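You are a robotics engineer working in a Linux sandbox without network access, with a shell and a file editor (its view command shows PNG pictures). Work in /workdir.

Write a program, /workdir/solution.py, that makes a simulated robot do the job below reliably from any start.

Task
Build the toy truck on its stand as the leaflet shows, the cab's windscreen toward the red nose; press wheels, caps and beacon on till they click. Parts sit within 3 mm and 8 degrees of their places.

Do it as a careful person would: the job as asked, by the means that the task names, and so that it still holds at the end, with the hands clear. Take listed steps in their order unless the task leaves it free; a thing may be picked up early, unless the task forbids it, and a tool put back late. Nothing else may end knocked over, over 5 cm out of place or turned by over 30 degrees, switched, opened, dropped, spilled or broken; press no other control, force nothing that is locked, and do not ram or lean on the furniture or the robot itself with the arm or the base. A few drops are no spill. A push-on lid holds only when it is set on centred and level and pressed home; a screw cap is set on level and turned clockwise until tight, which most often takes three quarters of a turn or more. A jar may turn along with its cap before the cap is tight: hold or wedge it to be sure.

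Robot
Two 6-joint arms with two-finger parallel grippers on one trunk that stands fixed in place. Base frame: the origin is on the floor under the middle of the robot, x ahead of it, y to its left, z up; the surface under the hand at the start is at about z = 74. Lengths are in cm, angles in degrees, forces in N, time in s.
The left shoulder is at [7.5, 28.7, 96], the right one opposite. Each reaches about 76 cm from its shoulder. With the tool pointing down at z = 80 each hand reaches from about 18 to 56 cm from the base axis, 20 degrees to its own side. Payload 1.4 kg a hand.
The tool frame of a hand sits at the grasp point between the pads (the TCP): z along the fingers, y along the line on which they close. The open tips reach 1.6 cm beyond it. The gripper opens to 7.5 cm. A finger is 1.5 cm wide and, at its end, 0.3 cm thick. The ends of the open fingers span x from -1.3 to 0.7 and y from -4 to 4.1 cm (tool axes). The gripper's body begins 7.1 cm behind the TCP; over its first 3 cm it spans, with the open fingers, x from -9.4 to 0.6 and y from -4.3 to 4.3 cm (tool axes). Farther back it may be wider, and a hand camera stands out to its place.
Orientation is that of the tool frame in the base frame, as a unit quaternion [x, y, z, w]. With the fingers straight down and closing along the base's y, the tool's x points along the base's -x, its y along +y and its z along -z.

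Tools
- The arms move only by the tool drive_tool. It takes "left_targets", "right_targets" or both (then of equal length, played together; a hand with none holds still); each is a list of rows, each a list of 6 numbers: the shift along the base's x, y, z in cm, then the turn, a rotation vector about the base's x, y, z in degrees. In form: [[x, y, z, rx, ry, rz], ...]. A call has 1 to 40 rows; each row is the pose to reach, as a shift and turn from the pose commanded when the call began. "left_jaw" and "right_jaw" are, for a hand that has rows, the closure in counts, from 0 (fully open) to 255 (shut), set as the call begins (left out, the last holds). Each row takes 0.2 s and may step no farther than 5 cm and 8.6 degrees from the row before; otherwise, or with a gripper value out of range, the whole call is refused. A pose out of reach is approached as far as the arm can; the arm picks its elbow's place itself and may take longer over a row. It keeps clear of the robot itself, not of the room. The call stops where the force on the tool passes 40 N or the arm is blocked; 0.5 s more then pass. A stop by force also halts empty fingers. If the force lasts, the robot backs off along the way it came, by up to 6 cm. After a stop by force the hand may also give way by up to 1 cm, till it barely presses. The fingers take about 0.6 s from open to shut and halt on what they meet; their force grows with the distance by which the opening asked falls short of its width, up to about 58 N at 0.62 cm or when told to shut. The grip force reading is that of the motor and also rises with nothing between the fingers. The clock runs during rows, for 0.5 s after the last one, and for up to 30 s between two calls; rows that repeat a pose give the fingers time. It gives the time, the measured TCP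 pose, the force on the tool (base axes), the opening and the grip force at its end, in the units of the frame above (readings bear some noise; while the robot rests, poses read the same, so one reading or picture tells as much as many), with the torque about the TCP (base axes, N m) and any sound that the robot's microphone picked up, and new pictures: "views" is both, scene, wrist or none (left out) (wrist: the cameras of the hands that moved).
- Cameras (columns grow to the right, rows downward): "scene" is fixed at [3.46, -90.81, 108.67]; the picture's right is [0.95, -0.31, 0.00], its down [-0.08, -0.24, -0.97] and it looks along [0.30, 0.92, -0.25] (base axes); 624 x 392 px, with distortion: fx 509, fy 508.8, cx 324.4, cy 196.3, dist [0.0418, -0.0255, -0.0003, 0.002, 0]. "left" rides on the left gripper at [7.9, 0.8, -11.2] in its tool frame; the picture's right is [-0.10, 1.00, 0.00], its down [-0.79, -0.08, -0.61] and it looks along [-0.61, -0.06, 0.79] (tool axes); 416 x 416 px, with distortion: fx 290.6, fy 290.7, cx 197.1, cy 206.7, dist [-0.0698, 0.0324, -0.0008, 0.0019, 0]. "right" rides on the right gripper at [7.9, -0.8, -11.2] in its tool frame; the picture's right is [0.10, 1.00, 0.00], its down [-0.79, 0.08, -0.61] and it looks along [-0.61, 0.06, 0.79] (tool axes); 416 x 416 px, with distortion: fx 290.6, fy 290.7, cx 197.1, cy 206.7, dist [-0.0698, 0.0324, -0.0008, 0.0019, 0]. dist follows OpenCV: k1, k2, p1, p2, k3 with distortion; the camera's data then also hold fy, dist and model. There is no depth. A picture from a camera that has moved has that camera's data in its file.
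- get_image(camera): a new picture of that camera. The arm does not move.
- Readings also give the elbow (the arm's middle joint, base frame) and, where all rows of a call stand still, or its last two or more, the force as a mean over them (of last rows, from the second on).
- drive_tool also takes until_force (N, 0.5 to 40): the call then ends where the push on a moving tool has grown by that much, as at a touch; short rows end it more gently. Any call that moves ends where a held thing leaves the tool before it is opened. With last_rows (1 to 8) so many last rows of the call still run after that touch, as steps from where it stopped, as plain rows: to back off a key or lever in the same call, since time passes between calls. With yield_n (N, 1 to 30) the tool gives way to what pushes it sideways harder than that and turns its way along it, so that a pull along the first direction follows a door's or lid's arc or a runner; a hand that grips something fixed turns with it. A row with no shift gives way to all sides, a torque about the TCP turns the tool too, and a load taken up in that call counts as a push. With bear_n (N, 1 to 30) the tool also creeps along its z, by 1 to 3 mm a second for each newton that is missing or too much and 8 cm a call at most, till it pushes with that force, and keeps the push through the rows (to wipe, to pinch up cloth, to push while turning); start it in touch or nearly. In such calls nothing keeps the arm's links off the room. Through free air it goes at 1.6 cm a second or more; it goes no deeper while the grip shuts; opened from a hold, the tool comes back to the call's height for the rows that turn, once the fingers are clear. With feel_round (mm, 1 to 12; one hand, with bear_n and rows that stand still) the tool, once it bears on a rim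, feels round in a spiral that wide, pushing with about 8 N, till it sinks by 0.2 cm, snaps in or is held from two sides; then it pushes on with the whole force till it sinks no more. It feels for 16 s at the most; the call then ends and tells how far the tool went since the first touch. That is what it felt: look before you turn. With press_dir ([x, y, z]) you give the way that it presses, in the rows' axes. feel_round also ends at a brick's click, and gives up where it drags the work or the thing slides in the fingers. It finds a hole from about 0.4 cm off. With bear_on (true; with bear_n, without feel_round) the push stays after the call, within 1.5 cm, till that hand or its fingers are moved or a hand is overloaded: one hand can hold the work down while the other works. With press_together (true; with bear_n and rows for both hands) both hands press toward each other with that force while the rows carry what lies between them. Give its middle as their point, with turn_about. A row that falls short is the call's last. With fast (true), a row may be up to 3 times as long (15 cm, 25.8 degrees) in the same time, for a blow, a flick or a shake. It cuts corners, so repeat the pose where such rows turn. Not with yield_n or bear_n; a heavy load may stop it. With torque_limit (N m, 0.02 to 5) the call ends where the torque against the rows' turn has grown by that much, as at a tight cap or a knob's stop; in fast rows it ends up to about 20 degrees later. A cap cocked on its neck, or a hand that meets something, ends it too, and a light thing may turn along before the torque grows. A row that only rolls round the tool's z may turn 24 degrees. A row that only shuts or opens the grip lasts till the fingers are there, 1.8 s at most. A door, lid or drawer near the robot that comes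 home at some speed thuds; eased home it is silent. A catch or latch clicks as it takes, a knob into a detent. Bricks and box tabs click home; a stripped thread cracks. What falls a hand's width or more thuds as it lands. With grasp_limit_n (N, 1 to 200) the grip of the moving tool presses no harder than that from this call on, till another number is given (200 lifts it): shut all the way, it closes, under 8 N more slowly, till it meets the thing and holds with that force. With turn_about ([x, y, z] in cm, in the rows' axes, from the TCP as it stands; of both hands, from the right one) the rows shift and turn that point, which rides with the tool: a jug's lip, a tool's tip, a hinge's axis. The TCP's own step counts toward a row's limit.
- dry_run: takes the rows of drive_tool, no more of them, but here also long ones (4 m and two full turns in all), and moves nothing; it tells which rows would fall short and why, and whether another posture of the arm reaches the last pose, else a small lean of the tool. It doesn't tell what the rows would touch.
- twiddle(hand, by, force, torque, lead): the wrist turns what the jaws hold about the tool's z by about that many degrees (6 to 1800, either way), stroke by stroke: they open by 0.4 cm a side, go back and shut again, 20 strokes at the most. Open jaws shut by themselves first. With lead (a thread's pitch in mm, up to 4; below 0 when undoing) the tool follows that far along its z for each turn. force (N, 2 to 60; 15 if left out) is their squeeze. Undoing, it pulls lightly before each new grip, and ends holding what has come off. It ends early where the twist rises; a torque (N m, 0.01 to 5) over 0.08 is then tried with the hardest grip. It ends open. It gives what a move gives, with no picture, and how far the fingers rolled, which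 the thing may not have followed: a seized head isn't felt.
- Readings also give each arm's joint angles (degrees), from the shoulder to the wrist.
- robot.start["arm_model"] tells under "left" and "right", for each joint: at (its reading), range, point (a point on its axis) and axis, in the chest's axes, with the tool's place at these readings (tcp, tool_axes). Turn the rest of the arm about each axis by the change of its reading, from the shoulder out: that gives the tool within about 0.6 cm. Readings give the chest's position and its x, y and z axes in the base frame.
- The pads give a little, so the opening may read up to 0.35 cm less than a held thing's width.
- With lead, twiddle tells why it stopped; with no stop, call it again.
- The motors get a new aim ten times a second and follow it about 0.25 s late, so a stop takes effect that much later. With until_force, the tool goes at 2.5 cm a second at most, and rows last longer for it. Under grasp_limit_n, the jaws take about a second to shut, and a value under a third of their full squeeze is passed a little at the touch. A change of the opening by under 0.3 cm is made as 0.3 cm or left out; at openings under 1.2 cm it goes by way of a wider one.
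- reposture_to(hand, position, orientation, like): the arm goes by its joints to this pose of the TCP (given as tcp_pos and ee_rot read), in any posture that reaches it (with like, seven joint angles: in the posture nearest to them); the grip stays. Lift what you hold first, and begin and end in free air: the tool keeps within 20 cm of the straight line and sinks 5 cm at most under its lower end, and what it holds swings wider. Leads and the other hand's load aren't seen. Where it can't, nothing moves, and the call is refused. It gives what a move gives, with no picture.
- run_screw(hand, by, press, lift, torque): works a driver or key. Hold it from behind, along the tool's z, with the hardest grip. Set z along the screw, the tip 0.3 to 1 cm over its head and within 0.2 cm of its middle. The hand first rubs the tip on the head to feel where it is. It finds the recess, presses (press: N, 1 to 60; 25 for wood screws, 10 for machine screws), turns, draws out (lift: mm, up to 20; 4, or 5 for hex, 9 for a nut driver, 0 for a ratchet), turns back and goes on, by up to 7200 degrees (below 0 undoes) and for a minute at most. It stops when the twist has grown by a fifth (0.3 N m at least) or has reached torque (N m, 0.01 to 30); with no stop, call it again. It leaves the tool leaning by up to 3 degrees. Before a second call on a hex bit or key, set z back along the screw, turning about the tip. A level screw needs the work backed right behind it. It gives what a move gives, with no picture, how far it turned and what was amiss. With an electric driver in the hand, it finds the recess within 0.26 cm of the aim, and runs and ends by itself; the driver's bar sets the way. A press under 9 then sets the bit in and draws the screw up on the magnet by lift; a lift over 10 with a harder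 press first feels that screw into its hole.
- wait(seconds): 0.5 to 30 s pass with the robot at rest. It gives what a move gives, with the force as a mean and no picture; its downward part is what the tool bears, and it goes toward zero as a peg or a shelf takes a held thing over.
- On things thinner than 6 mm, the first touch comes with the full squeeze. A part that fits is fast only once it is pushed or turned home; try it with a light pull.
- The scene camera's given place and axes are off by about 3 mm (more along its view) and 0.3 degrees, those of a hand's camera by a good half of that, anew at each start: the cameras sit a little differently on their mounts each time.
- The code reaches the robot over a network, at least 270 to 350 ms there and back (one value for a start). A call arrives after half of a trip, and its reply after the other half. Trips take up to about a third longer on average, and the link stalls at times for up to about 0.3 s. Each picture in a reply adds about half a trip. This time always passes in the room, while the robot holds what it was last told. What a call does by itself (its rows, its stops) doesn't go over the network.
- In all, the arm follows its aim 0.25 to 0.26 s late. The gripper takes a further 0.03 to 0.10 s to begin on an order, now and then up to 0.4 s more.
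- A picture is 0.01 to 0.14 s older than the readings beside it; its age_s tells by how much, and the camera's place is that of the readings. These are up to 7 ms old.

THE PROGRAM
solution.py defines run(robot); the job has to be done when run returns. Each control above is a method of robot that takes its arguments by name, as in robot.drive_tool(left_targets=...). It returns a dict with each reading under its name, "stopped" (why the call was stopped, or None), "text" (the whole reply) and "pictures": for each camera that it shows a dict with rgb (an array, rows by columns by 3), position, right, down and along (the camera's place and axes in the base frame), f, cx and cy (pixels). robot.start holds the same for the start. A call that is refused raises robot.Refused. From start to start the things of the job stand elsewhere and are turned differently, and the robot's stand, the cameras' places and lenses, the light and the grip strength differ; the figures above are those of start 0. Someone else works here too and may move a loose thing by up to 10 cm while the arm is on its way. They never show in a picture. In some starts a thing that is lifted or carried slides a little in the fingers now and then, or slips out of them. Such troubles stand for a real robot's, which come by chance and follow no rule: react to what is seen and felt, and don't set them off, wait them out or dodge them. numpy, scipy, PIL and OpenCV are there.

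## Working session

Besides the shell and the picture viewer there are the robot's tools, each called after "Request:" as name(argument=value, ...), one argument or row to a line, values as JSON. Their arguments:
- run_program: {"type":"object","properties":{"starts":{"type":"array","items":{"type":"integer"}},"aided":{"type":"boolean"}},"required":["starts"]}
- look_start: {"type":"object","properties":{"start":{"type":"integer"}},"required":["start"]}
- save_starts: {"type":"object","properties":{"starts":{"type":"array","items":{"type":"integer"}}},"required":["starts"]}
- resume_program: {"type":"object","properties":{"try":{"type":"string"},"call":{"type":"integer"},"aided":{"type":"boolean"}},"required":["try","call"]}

Start 0 reads:
clock: 0.0
left_tcp_pos: [25.96, 8.84, 101.71]
left_ee_rot: [0.002, 1.0, 0.002, 0.002]
left_ft_force: [0.9, -0.6, -0.8]
left_ft_torque: [0.03, -0.01, 0.0]
left_grip_width: 7.51
left_finger_force: 0.0
left_joint angles: [41.2, 11.7, 0.0, 83.1, 85.1, 90.3, 41.0]
left_elbow: [11.5, 25.2, 121.91]
right_tcp_pos: [28.81, -16.68, 98.19]
right_ee_rot: [-0.003, 1.0, 0.001, -0.003]
right_ft_force: [-0.2, -0.6, 0.5]
right_ft_torque: [0.0, -0.02, 0.01]
right_grip_width: 7.51
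right_finger_force: 0.1
right_joint angles: [26.0, 6.9, 0.0, 96.8, 76.5, 89.8, 25.8]
right_elbow: [10.7, -27.7, 122.19]
chest position: [-0.01, -0.03, 95.99]
chest axes: [[1.0, 0.0004, 0.0], [-0.0004, 1.0, 0.0], [0.0, 0.0, 1.0]]
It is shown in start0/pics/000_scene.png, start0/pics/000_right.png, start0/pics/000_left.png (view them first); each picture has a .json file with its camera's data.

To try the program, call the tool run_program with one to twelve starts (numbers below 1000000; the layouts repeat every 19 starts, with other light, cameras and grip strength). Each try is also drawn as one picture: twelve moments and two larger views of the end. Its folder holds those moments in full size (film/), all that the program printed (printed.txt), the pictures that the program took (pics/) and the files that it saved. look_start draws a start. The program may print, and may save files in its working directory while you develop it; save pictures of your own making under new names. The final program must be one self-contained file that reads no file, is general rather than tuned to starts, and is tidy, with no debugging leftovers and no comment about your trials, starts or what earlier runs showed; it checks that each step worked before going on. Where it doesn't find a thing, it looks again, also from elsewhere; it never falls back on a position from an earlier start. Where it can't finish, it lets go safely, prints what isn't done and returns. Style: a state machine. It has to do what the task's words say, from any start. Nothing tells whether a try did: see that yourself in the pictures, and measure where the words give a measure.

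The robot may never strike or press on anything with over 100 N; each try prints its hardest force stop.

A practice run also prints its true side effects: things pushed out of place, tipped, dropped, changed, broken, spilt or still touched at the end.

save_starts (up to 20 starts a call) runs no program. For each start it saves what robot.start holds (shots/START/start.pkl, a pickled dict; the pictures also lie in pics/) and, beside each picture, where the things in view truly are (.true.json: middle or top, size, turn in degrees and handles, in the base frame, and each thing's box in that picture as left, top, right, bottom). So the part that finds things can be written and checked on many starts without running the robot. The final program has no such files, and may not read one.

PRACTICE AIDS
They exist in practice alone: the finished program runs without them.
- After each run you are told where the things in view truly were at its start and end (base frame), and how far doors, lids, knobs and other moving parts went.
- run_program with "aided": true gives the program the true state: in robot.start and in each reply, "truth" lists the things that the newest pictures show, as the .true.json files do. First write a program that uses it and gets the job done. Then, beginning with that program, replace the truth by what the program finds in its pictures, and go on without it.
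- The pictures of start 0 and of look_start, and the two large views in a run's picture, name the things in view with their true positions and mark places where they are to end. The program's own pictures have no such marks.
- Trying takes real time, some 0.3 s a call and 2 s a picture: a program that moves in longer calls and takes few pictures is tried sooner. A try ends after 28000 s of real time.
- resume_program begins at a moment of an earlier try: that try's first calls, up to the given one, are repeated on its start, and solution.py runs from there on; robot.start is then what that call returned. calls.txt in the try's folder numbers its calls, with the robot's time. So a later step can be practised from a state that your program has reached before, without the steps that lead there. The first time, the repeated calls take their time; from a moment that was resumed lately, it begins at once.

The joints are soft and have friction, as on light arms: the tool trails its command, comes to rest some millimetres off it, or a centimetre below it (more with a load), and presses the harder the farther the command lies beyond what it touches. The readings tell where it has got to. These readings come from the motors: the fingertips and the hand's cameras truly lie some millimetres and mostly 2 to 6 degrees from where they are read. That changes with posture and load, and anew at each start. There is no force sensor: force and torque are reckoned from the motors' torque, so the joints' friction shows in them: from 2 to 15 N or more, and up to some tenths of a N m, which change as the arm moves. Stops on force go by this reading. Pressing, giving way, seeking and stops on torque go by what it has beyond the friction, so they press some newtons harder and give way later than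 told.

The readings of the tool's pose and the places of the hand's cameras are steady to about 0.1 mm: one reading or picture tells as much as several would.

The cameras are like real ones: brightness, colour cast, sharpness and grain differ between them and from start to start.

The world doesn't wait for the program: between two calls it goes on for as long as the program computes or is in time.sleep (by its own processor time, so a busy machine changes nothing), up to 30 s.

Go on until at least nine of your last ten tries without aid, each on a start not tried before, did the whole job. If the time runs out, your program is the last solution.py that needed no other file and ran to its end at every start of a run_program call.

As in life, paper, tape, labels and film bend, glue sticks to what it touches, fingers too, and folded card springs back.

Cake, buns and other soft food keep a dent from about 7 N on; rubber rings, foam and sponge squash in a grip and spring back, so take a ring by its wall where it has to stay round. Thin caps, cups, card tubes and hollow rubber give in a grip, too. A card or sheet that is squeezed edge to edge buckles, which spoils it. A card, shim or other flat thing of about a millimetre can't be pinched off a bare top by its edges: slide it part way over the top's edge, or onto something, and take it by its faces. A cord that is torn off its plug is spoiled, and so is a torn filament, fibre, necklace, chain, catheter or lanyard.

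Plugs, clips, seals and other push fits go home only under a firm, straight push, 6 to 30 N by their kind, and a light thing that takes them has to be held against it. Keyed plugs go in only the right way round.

```bash
cd /workdir; ls -laR . | head -50; nproc; free -g; python3 -c "import cv2, scipy, numpy; print(cv2.__version__, scipy.__version__, numpy.__version__)"; pip list 2>/dev/null
```

```text
.:
total 16
drwxr-xr-x  4 agent agent 4096 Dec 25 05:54 .
drwxr-xr-x 22 root  root  4096 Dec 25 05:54 ..
drwxr-xr-x  2 agent agent 4096 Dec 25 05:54 pics
drwxr-xr-x  3 agent agent 4096 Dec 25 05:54 start0

./pics:
total 8
drwxr-xr-x 2 agent agent 4096 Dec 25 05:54 .
drwxr-xr-x 4 agent agent 4096 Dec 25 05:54 ..

./start0:
total 12
drwxr-xr-x 3 agent agent 4096 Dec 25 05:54 .
drwxr-xr-x 4 agent agent 4096 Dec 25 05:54 ..
drwxr-xr-x 2 agent agent 4096 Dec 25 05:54 pics

./start0/pics:
total 868
drwxr-xr-x 2 agent agent   4096 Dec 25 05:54 .
drwxr-xr-x 3 agent agent   4096 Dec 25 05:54 ..
-rw-r--r-- 1 agent agent    273 Jan  1  1970 000_left.json
-rw-r--r-- 1 agent agent 234490 Jan  1  1970 000_left.png
-rw-r--r-- 1 agent agent    275 Jan  1  1970 000_right.json
-rw-r--r-- 1 agent agent 229510 Jan  1  1970 000_right.png
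-rw-r--r-- 1 agent agent    273 Jan  1  1970 000_scene.json
-rw-r--r-- 1 agent agent 395168 Jan  1  1970 000_scene.png
2
               total        used        free      shared  buff/cache   available
Mem:               3           0           3           0           0           3
Swap:              0           0           0
4.12.0 1.16.1 2.3.5
```

View /workdir/start0/pics/000_scene.png

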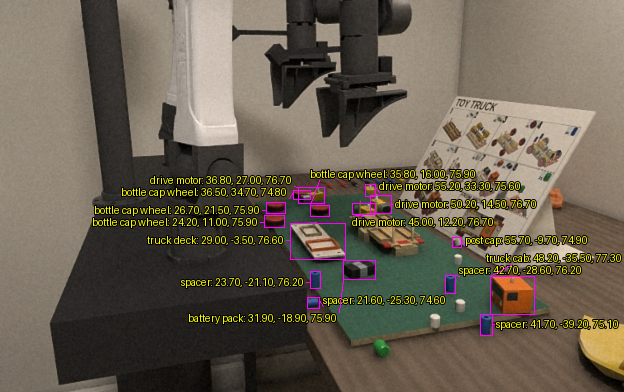

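View /workdir/start0/pics/000_right.png

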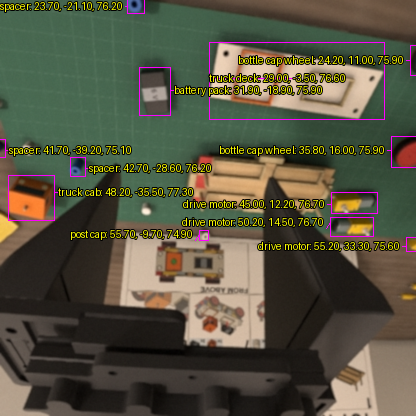

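View /workdir/start0/pics/000_left.png

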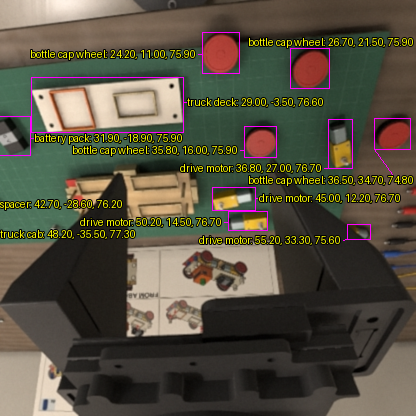

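Request:
save_starts(
  starts=[0,1,2,3,4,5,6,7,8,9,10,11,12,13,14,15,16,17,18],
)

```text
shots/0: start.pkl, pics/000_scene.true.json, pics/000_right.true.json, pics/000_left.true.json
shots/1: start.pkl, pics/000_scene.true.json, pics/000_right.true.json, pics/000_left.true.json
shots/2: start.pkl, pics/000_scene.true.json, pics/000_right.true.json, pics/000_left.true.json
shots/3: start.pkl, pics/000_scene.true.json, pics/000_right.true.json, pics/000_left.true.json
shots/4: start.pkl, pics/000_scene.true.json, pics/000_right.true.json, pics/000_left.true.json
shots/5: start.pkl, pics/000_scene.true.json, pics/000_right.true.json, pics/000_left.true.json
shots/6: start.pkl, pics/000_scene.true.json, pics/000_right.true.json, pics/000_left.true.json
shots/7: start.pkl, pics/000_scene.true.json, pics/000_right.true.json, pics/000_left.true.json
shots/8: start.pkl, pics/000_scene.true.json, pics/000_right.true.json, pics/000_left.true.json
shots/9: start.pkl, pics/000_scene.true.json, pics/000_right.true.json, pics/000_left.true.json
shots/10: start.pkl, pics/000_scene.true.json, pics/000_right.true.json, pics/000_left.true.json
shots/11: start.pkl, pics/000_scene.true.json, pics/000_right.true.json, pics/000_left.true.json
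shots/12: start.pkl, pics/000_scene.true.json, pics/000_right.true.json, pics/000_left.true.json
shots/13: start.pkl, pics/000_scene.true.json, pics/000_right.true.json, pics/000_left.true.json
shots/14: start.pkl, pics/000_scene.true.json, pics/000_right.true.json, pics/000_left.true.json
shots/15: start.pkl, pics/000_scene.true.json, pics/000_right.true.json, pics/000_left.true.json
shots/16: start.pkl, pics/000_scene.true.json, pics/000_right.true.json, pics/000_left.true.json
shots/17: start.pkl, pics/000_scene.true.json, pics/000_right.true.json, pics/000_left.true.json
shots/18: start.pkl, pics/000_scene.true.json, pics/000_right.true.json, pics/000_left.true.json
```

```bash
cd /workdir; cat start0/pics/*.json; ls -R shots | head -30
```

```text
{"position": [18.01, 9.6, 112.96], "right": [0.1008, 0.9949, 0.0042], "down": [0.7848, -0.0821, 0.6143], "along": [0.6115, -0.0586, -0.789], "f": 290.6, "cx": 197.1, "cy": 206.7, "fy": 290.7, "dist": [-0.0698, 0.0324, -0.0008, 0.0019, 0], "model": "radial", "age_s": 0.051}{"position": [20.96, -17.54, 109.6], "right": [-0.1026, 0.9948, 0.0029], "down": [0.7904, 0.0798, 0.6074], "along": [0.6039, 0.0646, -0.7944], "f": 290.6, "cx": 197.1, "cy": 206.7, "fy": 290.7, "dist": [-0.0698, 0.0324, -0.0008, 0.0019, 0], "model": "radial", "age_s": 0.044}{"position": [3.46, -90.81, 108.67], "right": [0.9516, -0.3073, 0.0], "down": [-0.0783, -0.2425, -0.967], "along": [0.2971, 0.9202, -0.2548], "f": 509.0, "cx": 324.4, "cy": 196.3, "fy": 508.8, "dist": [0.0418, -0.0255, -0.0003, 0.002, 0], "model": "radial", "age_s": 0.021}shots:
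0
1
10
11
12
13
14
15
16
17
18
2
3
4
5
6
7
8
9

shots/0:
pics
start.pkl

shots/0/pics:
000_left.json
000_left.png
000_left.true.json
000_right.json
```

```bash
cd /workdir; for c in scene left right; do cat shots/0/pics/000_$c.true.json; echo; echo; done; python3 -c "
import pickle
d=pickle.load(open('shots/0/start.pkl','rb'))
for k,v in d.items():
    if k=='pictures':
        for c,p in v.items(): print(c,{a:(b.shape if hasattr(b,'shape') else b) for a,b in p.items()})
    else: print(k,':',v)
"
```

```text
{"time_s": 0.0, "things": [{"name": "drive motor", "centre": [36.8, 27.0, 76.7], "size": [6.3, 2.2, 3.2], "yaw": -163.0, "tilt": 0, "foot_top_z": [75.1, 78.3], "box": [298, 187, 324, 203]}, {"name": "drive motor", "centre": [45.0, 12.2, 76.7], "size": [6.3, 2.2, 3.2], "yaw": 100.0, "tilt": 0, "foot_top_z": [75.1, 78.3], "box": [352, 203, 375, 214]}, {"name": "drive motor", "centre": [55.2, 33.3, 75.6], "size": [6.3, 2.2, 3.2], "yaw": 73.0, "tilt": 0, "foot_top_z": [74.0, 77.2], "box": [365, 184, 375, 196]}, {"name": "drive motor", "centre": [50.2, 14.5, 76.7], "size": [6.3, 2.2, 3.2], "yaw": -85.0, "tilt": 0, "foot_top_z": [75.1, 78.3], "box": [370, 195, 391, 213]}, {"name": "spacer", "centre": [21.6, -25.3, 74.6], "size": [1.3, 1.3, 2.3], "yaw": 93.0, "tilt": 90, "foot_top_z": [73.8, 75.4], "box": [307, 297, 319, 308]}, {"name": "spacer", "centre": [23.7, -21.1, 76.2], "size": [1.3, 1.3, 2.3], "yaw": 123.0, "tilt": 0, "foot_top_z": [75.1, 77.4], "box": [310, 271, 320, 288]}, {"name": "spacer", "centre": [41.7, -39.2, 75.1], "size": [1.3, 1.3, 2.3], "yaw": 164.0, "tilt": 0, "foot_top_z": [74.0, 76.3], "box": [480, 314, 492, 335]}, {"name": "spacer", "centre": [42.7, -28.6, 76.2], "size": [1.3, 1.3, 2.3], "yaw": -95.0, "tilt": 0, "foot_top_z": [75.1, 77.4], "box":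 [445, 275, 455, 293]}, {"name": "truck deck", "centre": [29.0, -3.5, 76.6], "size": [18.6, 5.6, 1.0], "yaw": -91.0, "tilt": 0, "foot_top_z": [76.1, 77.1], "box": [290, 223, 345, 259]}, {"name": "truck cab", "centre": [48.2, -35.5, 77.3], "size": [4.0, 4.6, 4.4], "yaw": 166.0, "tilt": 0, "foot_top_z": [75.1, 79.5], "box": [490, 276, 534, 314]}, {"name": "battery pack", "centre": [31.9, -18.9, 75.9], "size": [4.6, 2.6, 1.7], "yaw": 12.0, "tilt": 0, "foot_top_z": [75.1, 76.8], "box": [343, 260, 375, 279]}, {"name": "bottle cap wheel", "centre": [26.7, 21.5, 75.9], "size": [4.2, 4.2, 1.6], "yaw": -105.0, "tilt": 0, "foot_top_z": [75.1, 76.7], "box": [266, 202, 285, 213]}, {"name": "bottle cap wheel", "centre": [24.2, 11.0, 75.9], "size": [4.2, 4.2, 1.6], "yaw": 102.0, "tilt": 0, "foot_top_z": [75.1, 76.7], "box": [264, 215, 284, 227]}, {"name": "bottle cap wheel", "centre": [36.5, 34.7, 74.8], "size": [4.2, 4.2, 1.6], "yaw": -60.0, "tilt": 0, "foot_top_z": [74.0, 75.6], "box": [293, 190, 310, 199]}, {"name": "bottle cap wheel", "centre": [35.8, 16.0, 75.9], "size": [4.2, 4.2, 1.6], "yaw": -90.0, "tilt": 0, "foot_top_z": [75.1, 76.7], "box": [310, 205, 329, 216]}, {"name": "post cap", "centre": [55.7, -9.7, 74.9], "size": [1.3, 1.3, 1.4], "yaw": 34.0, "tilt": 149, "foot_top_z": [73.9, 75.9], "box": [452, 237, 461, 247]}]}

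{"time_s": 0.0, "things": [{"name": "drive motor", "centre": [36.8, 27.0, 76.7], "size": [6.3, 2.2, 3.2], "yaw": -163.0, "tilt": 0, "foot_top_z": [75.1, 78.3], "box": [328, 119, 352, 168]}, {"name": "drive motor", "centre": [45.0, 12.2, 76.7], "size": [6.3, 2.2, 3.2], "yaw": 100.0, "tilt": 0, "foot_top_z": [75.1, 78.3], "box": [212, 187, 255, 210]}, {"name": "drive motor", "centre": [55.2, 33.3, 75.6], "size": [6.3, 2.2, 3.2], "yaw": 73.0, "tilt": 0, "foot_top_z": [74.0, 77.2], "box": [347, 224, 370, 239]}, {"name": "drive motor", "centre": [50.2, 14.5, 76.7], "size": [6.3, 2.2, 3.2], "yaw": -85.0, "tilt": 0, "foot_top_z": [75.1, 78.3], "box": [228, 211, 267, 230]}, {"name": "spacer", "centre": [21.6, -25.3, 74.6], "size": [1.3, 1.3, 2.3], "yaw": 93.0, "tilt": 90, "foot_top_z": [73.8, 75.4]}, {"name": "spacer", "centre": [23.7, -21.1, 76.2], "size": [1.3, 1.3, 2.3], "yaw": 123.0, "tilt": 0, "foot_top_z": [75.1, 77.4]}, {"name": "spacer", "centre": [41.7, -39.2, 75.1], "size": [1.3, 1.3, 2.3], "yaw": 164.0, "tilt": 0, "foot_top_z": [74.0, 76.3]}, {"name": "spacer", "centre": [42.7, -28.6, 76.2], "size": [1.3, 1.3, 2.3], "yaw": -95.0, "tilt": 0, "foot_top_z": [75.1, 77.4], "box": [-22, 196, -6, 210]}, {"name": "truck deck", "centre": [29.0, -3.5, 76.6], "size": [18.6, 5.6, 1.0], "yaw": -91.0, "tilt": 0, "foot_top_z": [76.1, 77.1], "box": [31, 77, 183, 132]}, {"name": "truck cab", "centre": [48.2, -35.5, 77.3], "size": [4.0, 4.6, 4.4], "yaw": 166.0, "tilt": 0, "foot_top_z": [75.1, 79.5], "box": [-23, 218, -13, 246]}, {"name": "battery pack", "centre": [31.9, -18.9, 75.9], "size": [4.6, 2.6, 1.7], "yaw": 12.0, "tilt": 0, "foot_top_z": [75.1, 76.8], "box": [-11, 116, 30, 155]}, {"name": "bottle cap wheel", "centre": [26.7, 21.5, 75.9], "size": [4.2, 4.2, 1.6], "yaw": -105.0,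 "tilt": 0, "foot_top_z": [75.1, 76.7], "box": [290, 48, 329, 88]}, {"name": "bottle cap wheel", "centre": [24.2, 11.0, 75.9], "size": [4.2, 4.2, 1.6], "yaw": 102.0, "tilt": 0, "foot_top_z": [75.1, 76.7], "box": [202, 32, 239, 73]}, {"name": "bottle cap wheel", "centre": [36.5, 34.7, 74.8], "size": [4.2, 4.2, 1.6], "yaw": -60.0, "tilt": 0, "foot_top_z": [74.0, 75.6], "box": [374, 118, 410, 149]}, {"name": "bottle cap wheel", "centre": [35.8, 16.0, 75.9], "size": [4.2, 4.2, 1.6], "yaw": -90.0, "tilt": 0, "foot_top_z": [75.1, 76.7], "box": [244, 126, 276, 157]}, {"name": "post cap", "centre": [55.7, -9.7, 74.9], "size": [1.3, 1.3, 1.4], "yaw": 34.0, "tilt": 149, "foot_top_z": [73.9, 75.9]}]}

{"time_s": 0.0, "things": [{"name": "drive motor", "centre": [36.8, 27.0, 76.7], "size": [6.3, 2.2, 3.2], "yaw": -163.0, "tilt": 0, "foot_top_z": [75.1, 78.3]}, {"name": "drive motor", "centre": [45.0, 12.2, 76.7], "size": [6.3, 2.2, 3.2], "yaw": 100.0, "tilt": 0, "foot_top_z": [75.1, 78.3], "box": [331, 192, 377, 213]}, {"name": "drive motor", "centre": [55.2, 33.3, 75.6], "size": [6.3, 2.2, 3.2], "yaw": 73.0, "tilt": 0, "foot_top_z": [74.0, 77.2], "box": [406, 237, 419, 251]}, {"name": "drive motor", "centre": [50.2, 14.5, 76.7], "size": [6.3, 2.2, 3.2], "yaw": -85.0, "tilt": 0, "foot_top_z": [75.1, 78.3], "box": [330, 217, 373, 236]}, {"name": "spacer", "centre": [21.6, -25.3, 74.6], "size": [1.3, 1.3, 2.3], "yaw": 93.0, "tilt": 90, "foot_top_z": [73.8, 75.4]}, {"name": "spacer", "centre": [23.7, -21.1, 76.2], "size": [1.3, 1.3, 2.3], "yaw": 123.0, "tilt": 0, "foot_top_z": [75.1, 77.4], "box": [127, -7, 144, 13]}, {"name": "spacer", "centre": [41.7, -39.2, 75.1], "size": [1.3, 1.3, 2.3], "yaw": 164.0, "tilt": 0, "foot_top_z": [74.0, 76.3], "box": [-14, 139, 5, 157]}, {"name": "spacer",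 "centre": [42.7, -28.6, 76.2], "size": [1.3, 1.3, 2.3], "yaw": -95.0, "tilt": 0, "foot_top_z": [75.1, 77.4], "box": [70, 157, 85, 176]}, {"name": "truck deck", "centre": [29.0, -3.5, 76.6], "size": [18.6, 5.6, 1.0], "yaw": -91.0, "tilt": 0, "foot_top_z": [76.1, 77.1], "box": [209, 42, 384, 119]}, {"name": "truck cab", "centre": [48.2, -35.5, 77.3], "size": [4.0, 4.6, 4.4], "yaw": 166.0, "tilt": 0, "foot_top_z": [75.1, 79.5], "box": [8, 175, 54, 220]}, {"name": "battery pack", "centre": [31.9, -18.9, 75.9], "size": [4.6, 2.6, 1.7], "yaw": 12.0, "tilt": 0, "foot_top_z": [75.1, 76.8], "box": [139, 67, 170, 115]}, {"name": "bottle cap wheel", "centre": [26.7, 21.5, 75.9], "size": [4.2, 4.2, 1.6], "yaw": -105.0, "tilt": 0, "foot_top_z": [75.1, 76.7]}, {"name": "bottle cap wheel", "centre": [24.2, 11.0, 75.9], "size": [4.2, 4.2, 1.6], "yaw": 102.0, "tilt": 0, "foot_top_z": [75.1, 76.7], "box": [410, 45, 418, 75]}, {"name": "bottle cap wheel", "centre": [36.5, 34.7, 74.8], "size": [4.2, 4.2, 1.6], "yaw": -60.0, "tilt": 0, "foot_top_z": [74.0, 75.6]}, {"name": "bottle cap wheel", "centre": [35.8, 16.0, 75.9], "size": [4.2, 4.2, 1.6], "yaw": -90.0, "tilt": 0, "foot_top_z": [75.1, 76.7], "box": [391, 136, 419, 167]}, {"name": "post cap", "centre": [55.7, -9.7, 74.9], "size": [1.3, 1.3, 1.4], "yaw": 34.0, "tilt": 149, "foot_top_z": [73.9, 75.9], "box": [199, 230, 208, 240]}]}

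stopped : None
text : clock: 0.0
left_tcp_pos: [25.96, 8.84, 101.71]
left_ee_rot: [0.002, 1.0, 0.002, 0.002]
left_ft_force: [0.9, -0.6, -0.8]
left_ft_torque: [0.03, -0.01, 0.0]
left_grip_width: 7.51
left_finger_force: 0.0
left_joint angles: [41.2, 11.7, 0.0, 83.1, 85.1, 90.3, 41.0]
left_elbow: [11.5, 25.2, 121.91]
right_tcp_pos: [28.81, -16.68, 98.19]
right_ee_rot: [-0.003, 1.0, 0.001, -0.003]
right_ft_force: [-0.2, -0.6, 0.5]
right_ft_torque: [0.0, -0.02, 0.01]
right_grip_width: 7.51
right_finger_force: 0.1
right_joint angles: [26.0, 6.9, 0.0, 96.8, 76.5, 89.8, 25.8]
right_elbow: [10.7, -27.7, 122.19]
chest position: [-0.01, -0.03, 95.99]
chest axes: [[1.0, 0.0004, 0.0], [-0.0004, 1.0, 0.0], [0.0, 0.0, 1.0]]
clock : 0.0
left_tcp_pos : [25.96, 8.84, 101.71]
left_ee_rot : [0.002, 1.0, 0.002, 0.002]
left_ft_force : [0.9, -0.6, -0.8]
left_ft_torque : [0.03, -0.01, 0.0]
left_grip_width : 7.51
left_finger_force : 0.0
left_joint angles : [41.2, 11.7, 0.0, 83.1, 85.1, 90.3, 41.0]
left_elbow : [11.5, 25.2, 121.91]
right_tcp_pos : [28.81, -16.68, 98.19]
right_ee_rot : [-0.003, 1.0, 0.001, -0.003]
right_ft_force : [-0.2, -0.6, 0.5]
right_ft_torque : [0.0, -0.02, 0.01]
right_grip_width : 7.51
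right_finger_force : 0.1
right_joint angles : [26.0, 6.9, 0.0, 96.8, 76.5, 89.8, 25.8]
right_elbow : [10.7, -27.7, 122.19]
chest position : [-0.01, -0.03, 95.99]
chest axes : [[1.0, 0.0004, 0.0], [-0.0004, 1.0, 0.0], [0.0, 0.0, 1.0]]
scene {'position': (3,), 'right': (3,), 'down': (3,), 'along': (3,), 'f': 509.0, 'cx': 324.4, 'cy': 196.3, 'fy': 508.8, 'dist': (5,), 'model': 'radial', 'age_s': 0.021, 'rgb': (392, 624, 3)}
right {'position': (3,), 'right': (3,), 'down': (3,), 'along': (3,), 'f': 290.6, 'cx': 197.1, 'cy': 206.7, 'fy': 290.7, 'dist': (5,), 'model': 'radial', 'age_s': 0.044, 'rgb': (416, 416, 3)}
left {'position': (3,), 'right': (3,), 'down': (3,), 'along': (3,), 'f': 290.6, 'cx': 197.1, 'cy': 206.7, 'fy': 290.7, 'dist': (5,), 'model': 'radial', 'age_s': 0.051, 'rgb': (416, 416, 3)}
arm_model : {'left': {'at': [41.19, 11.68, 0.0, 83.15, 85.11, 90.29, 40.97], 'range': [[-148.0, 173.0], [-88.0, 118.0], [0.0, 0.0], [2.0, 175.0], [-88.0, 88.0], [2.0, 178.0], [-118.0, 118.0]], 'point': [[6.0, 30.0, -4.09], [7.5, 28.68, 0.0], [7.5, 28.68, 0.0], [11.53, 25.16, 25.85], [30.28, 8.75, 29.77], [33.26, 6.15, 22.37], [30.3, 8.76, 18.84]], 'axis': [[0.0, 0.0, -1.0], [0.6585, 0.7526, 0.0], [0.0, 0.0, 0.0], [0.6585, 0.7526, 0.0], [0.6585, 0.7526, 0.0], [0.7526, -0.6585, 0.001], [-0.0041, -0.0032, 1.0]], 'slides': [False, False, False, False, False, False, False], 'tcp': [25.96, 8.82, 5.72], 'tool_axes': [[-1.0, 0.0038, -0.0041], [0.0038, 1.0, 0.0032], [0.0041, 0.0032, -1.0]]}, 'right': {'at': [26.01, 6.92, 0.0, 96.84, 76.47, 89.8, 25.75], 'range': [[-148.0, 173.0], [-88.0, 118.0], [0.0, 0.0], [2.0, 175.0], [-88.0, 88.0], [2.0, 178.0], [-118.0, 118.0]], 'point': [[6.0, -30.0, -4.09], [7.8, -29.12, 0.0], [7.8, -29.12, 0.0], [10.66, -27.73, 26.21], [33.33, -16.67, 26.21], [36.85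, -14.95, 18.79], [33.28, -16.68, 15.28]], 'axis': [[0.0, 0.0, 1.0], [-0.4385, 0.8988, 0.0], [0.0, 0.0, 0.0], [-0.4385, 0.8988, 0.0], [-0.4385, 0.8988, 0.0], [-0.8987, -0.4385, 0.0041], [-0.0053, 0.0013, -1.0]], 'slides': [False, False, False, False, False, False, False], 'tcp': [28.81, -16.68, 2.2], 'tool_axes': [[-1.0, -0.0044, 0.0053], [-0.0044, 1.0, 0.0014], [-0.0053, 0.0013, -1.0]]}}
```

```bash
cd /workdir; mkdir -p v; cat > mont.py <<'E'
import pickle, numpy as np, cv2, sys
def load(s): return pickle.load(open(f'shots/{s}/start.pkl','rb'))
if __name__=='__main__':
    d=load(0)
    for c in ['scene','left','right']:
        im=d['pictures'][c]['rgb']
        if c=='scene': im=im[80:380,240:624]
        cv2.imwrite(f'v/s0_{c}.png',cv2.resize(im[:,:,::-1],None,fx=4 if c=='scene' else 3,fy=4 if c=='scene' else 3,interpolation=cv2.INTER_CUBIC))
E
python3 mont.py
```

```text
(no output)
```

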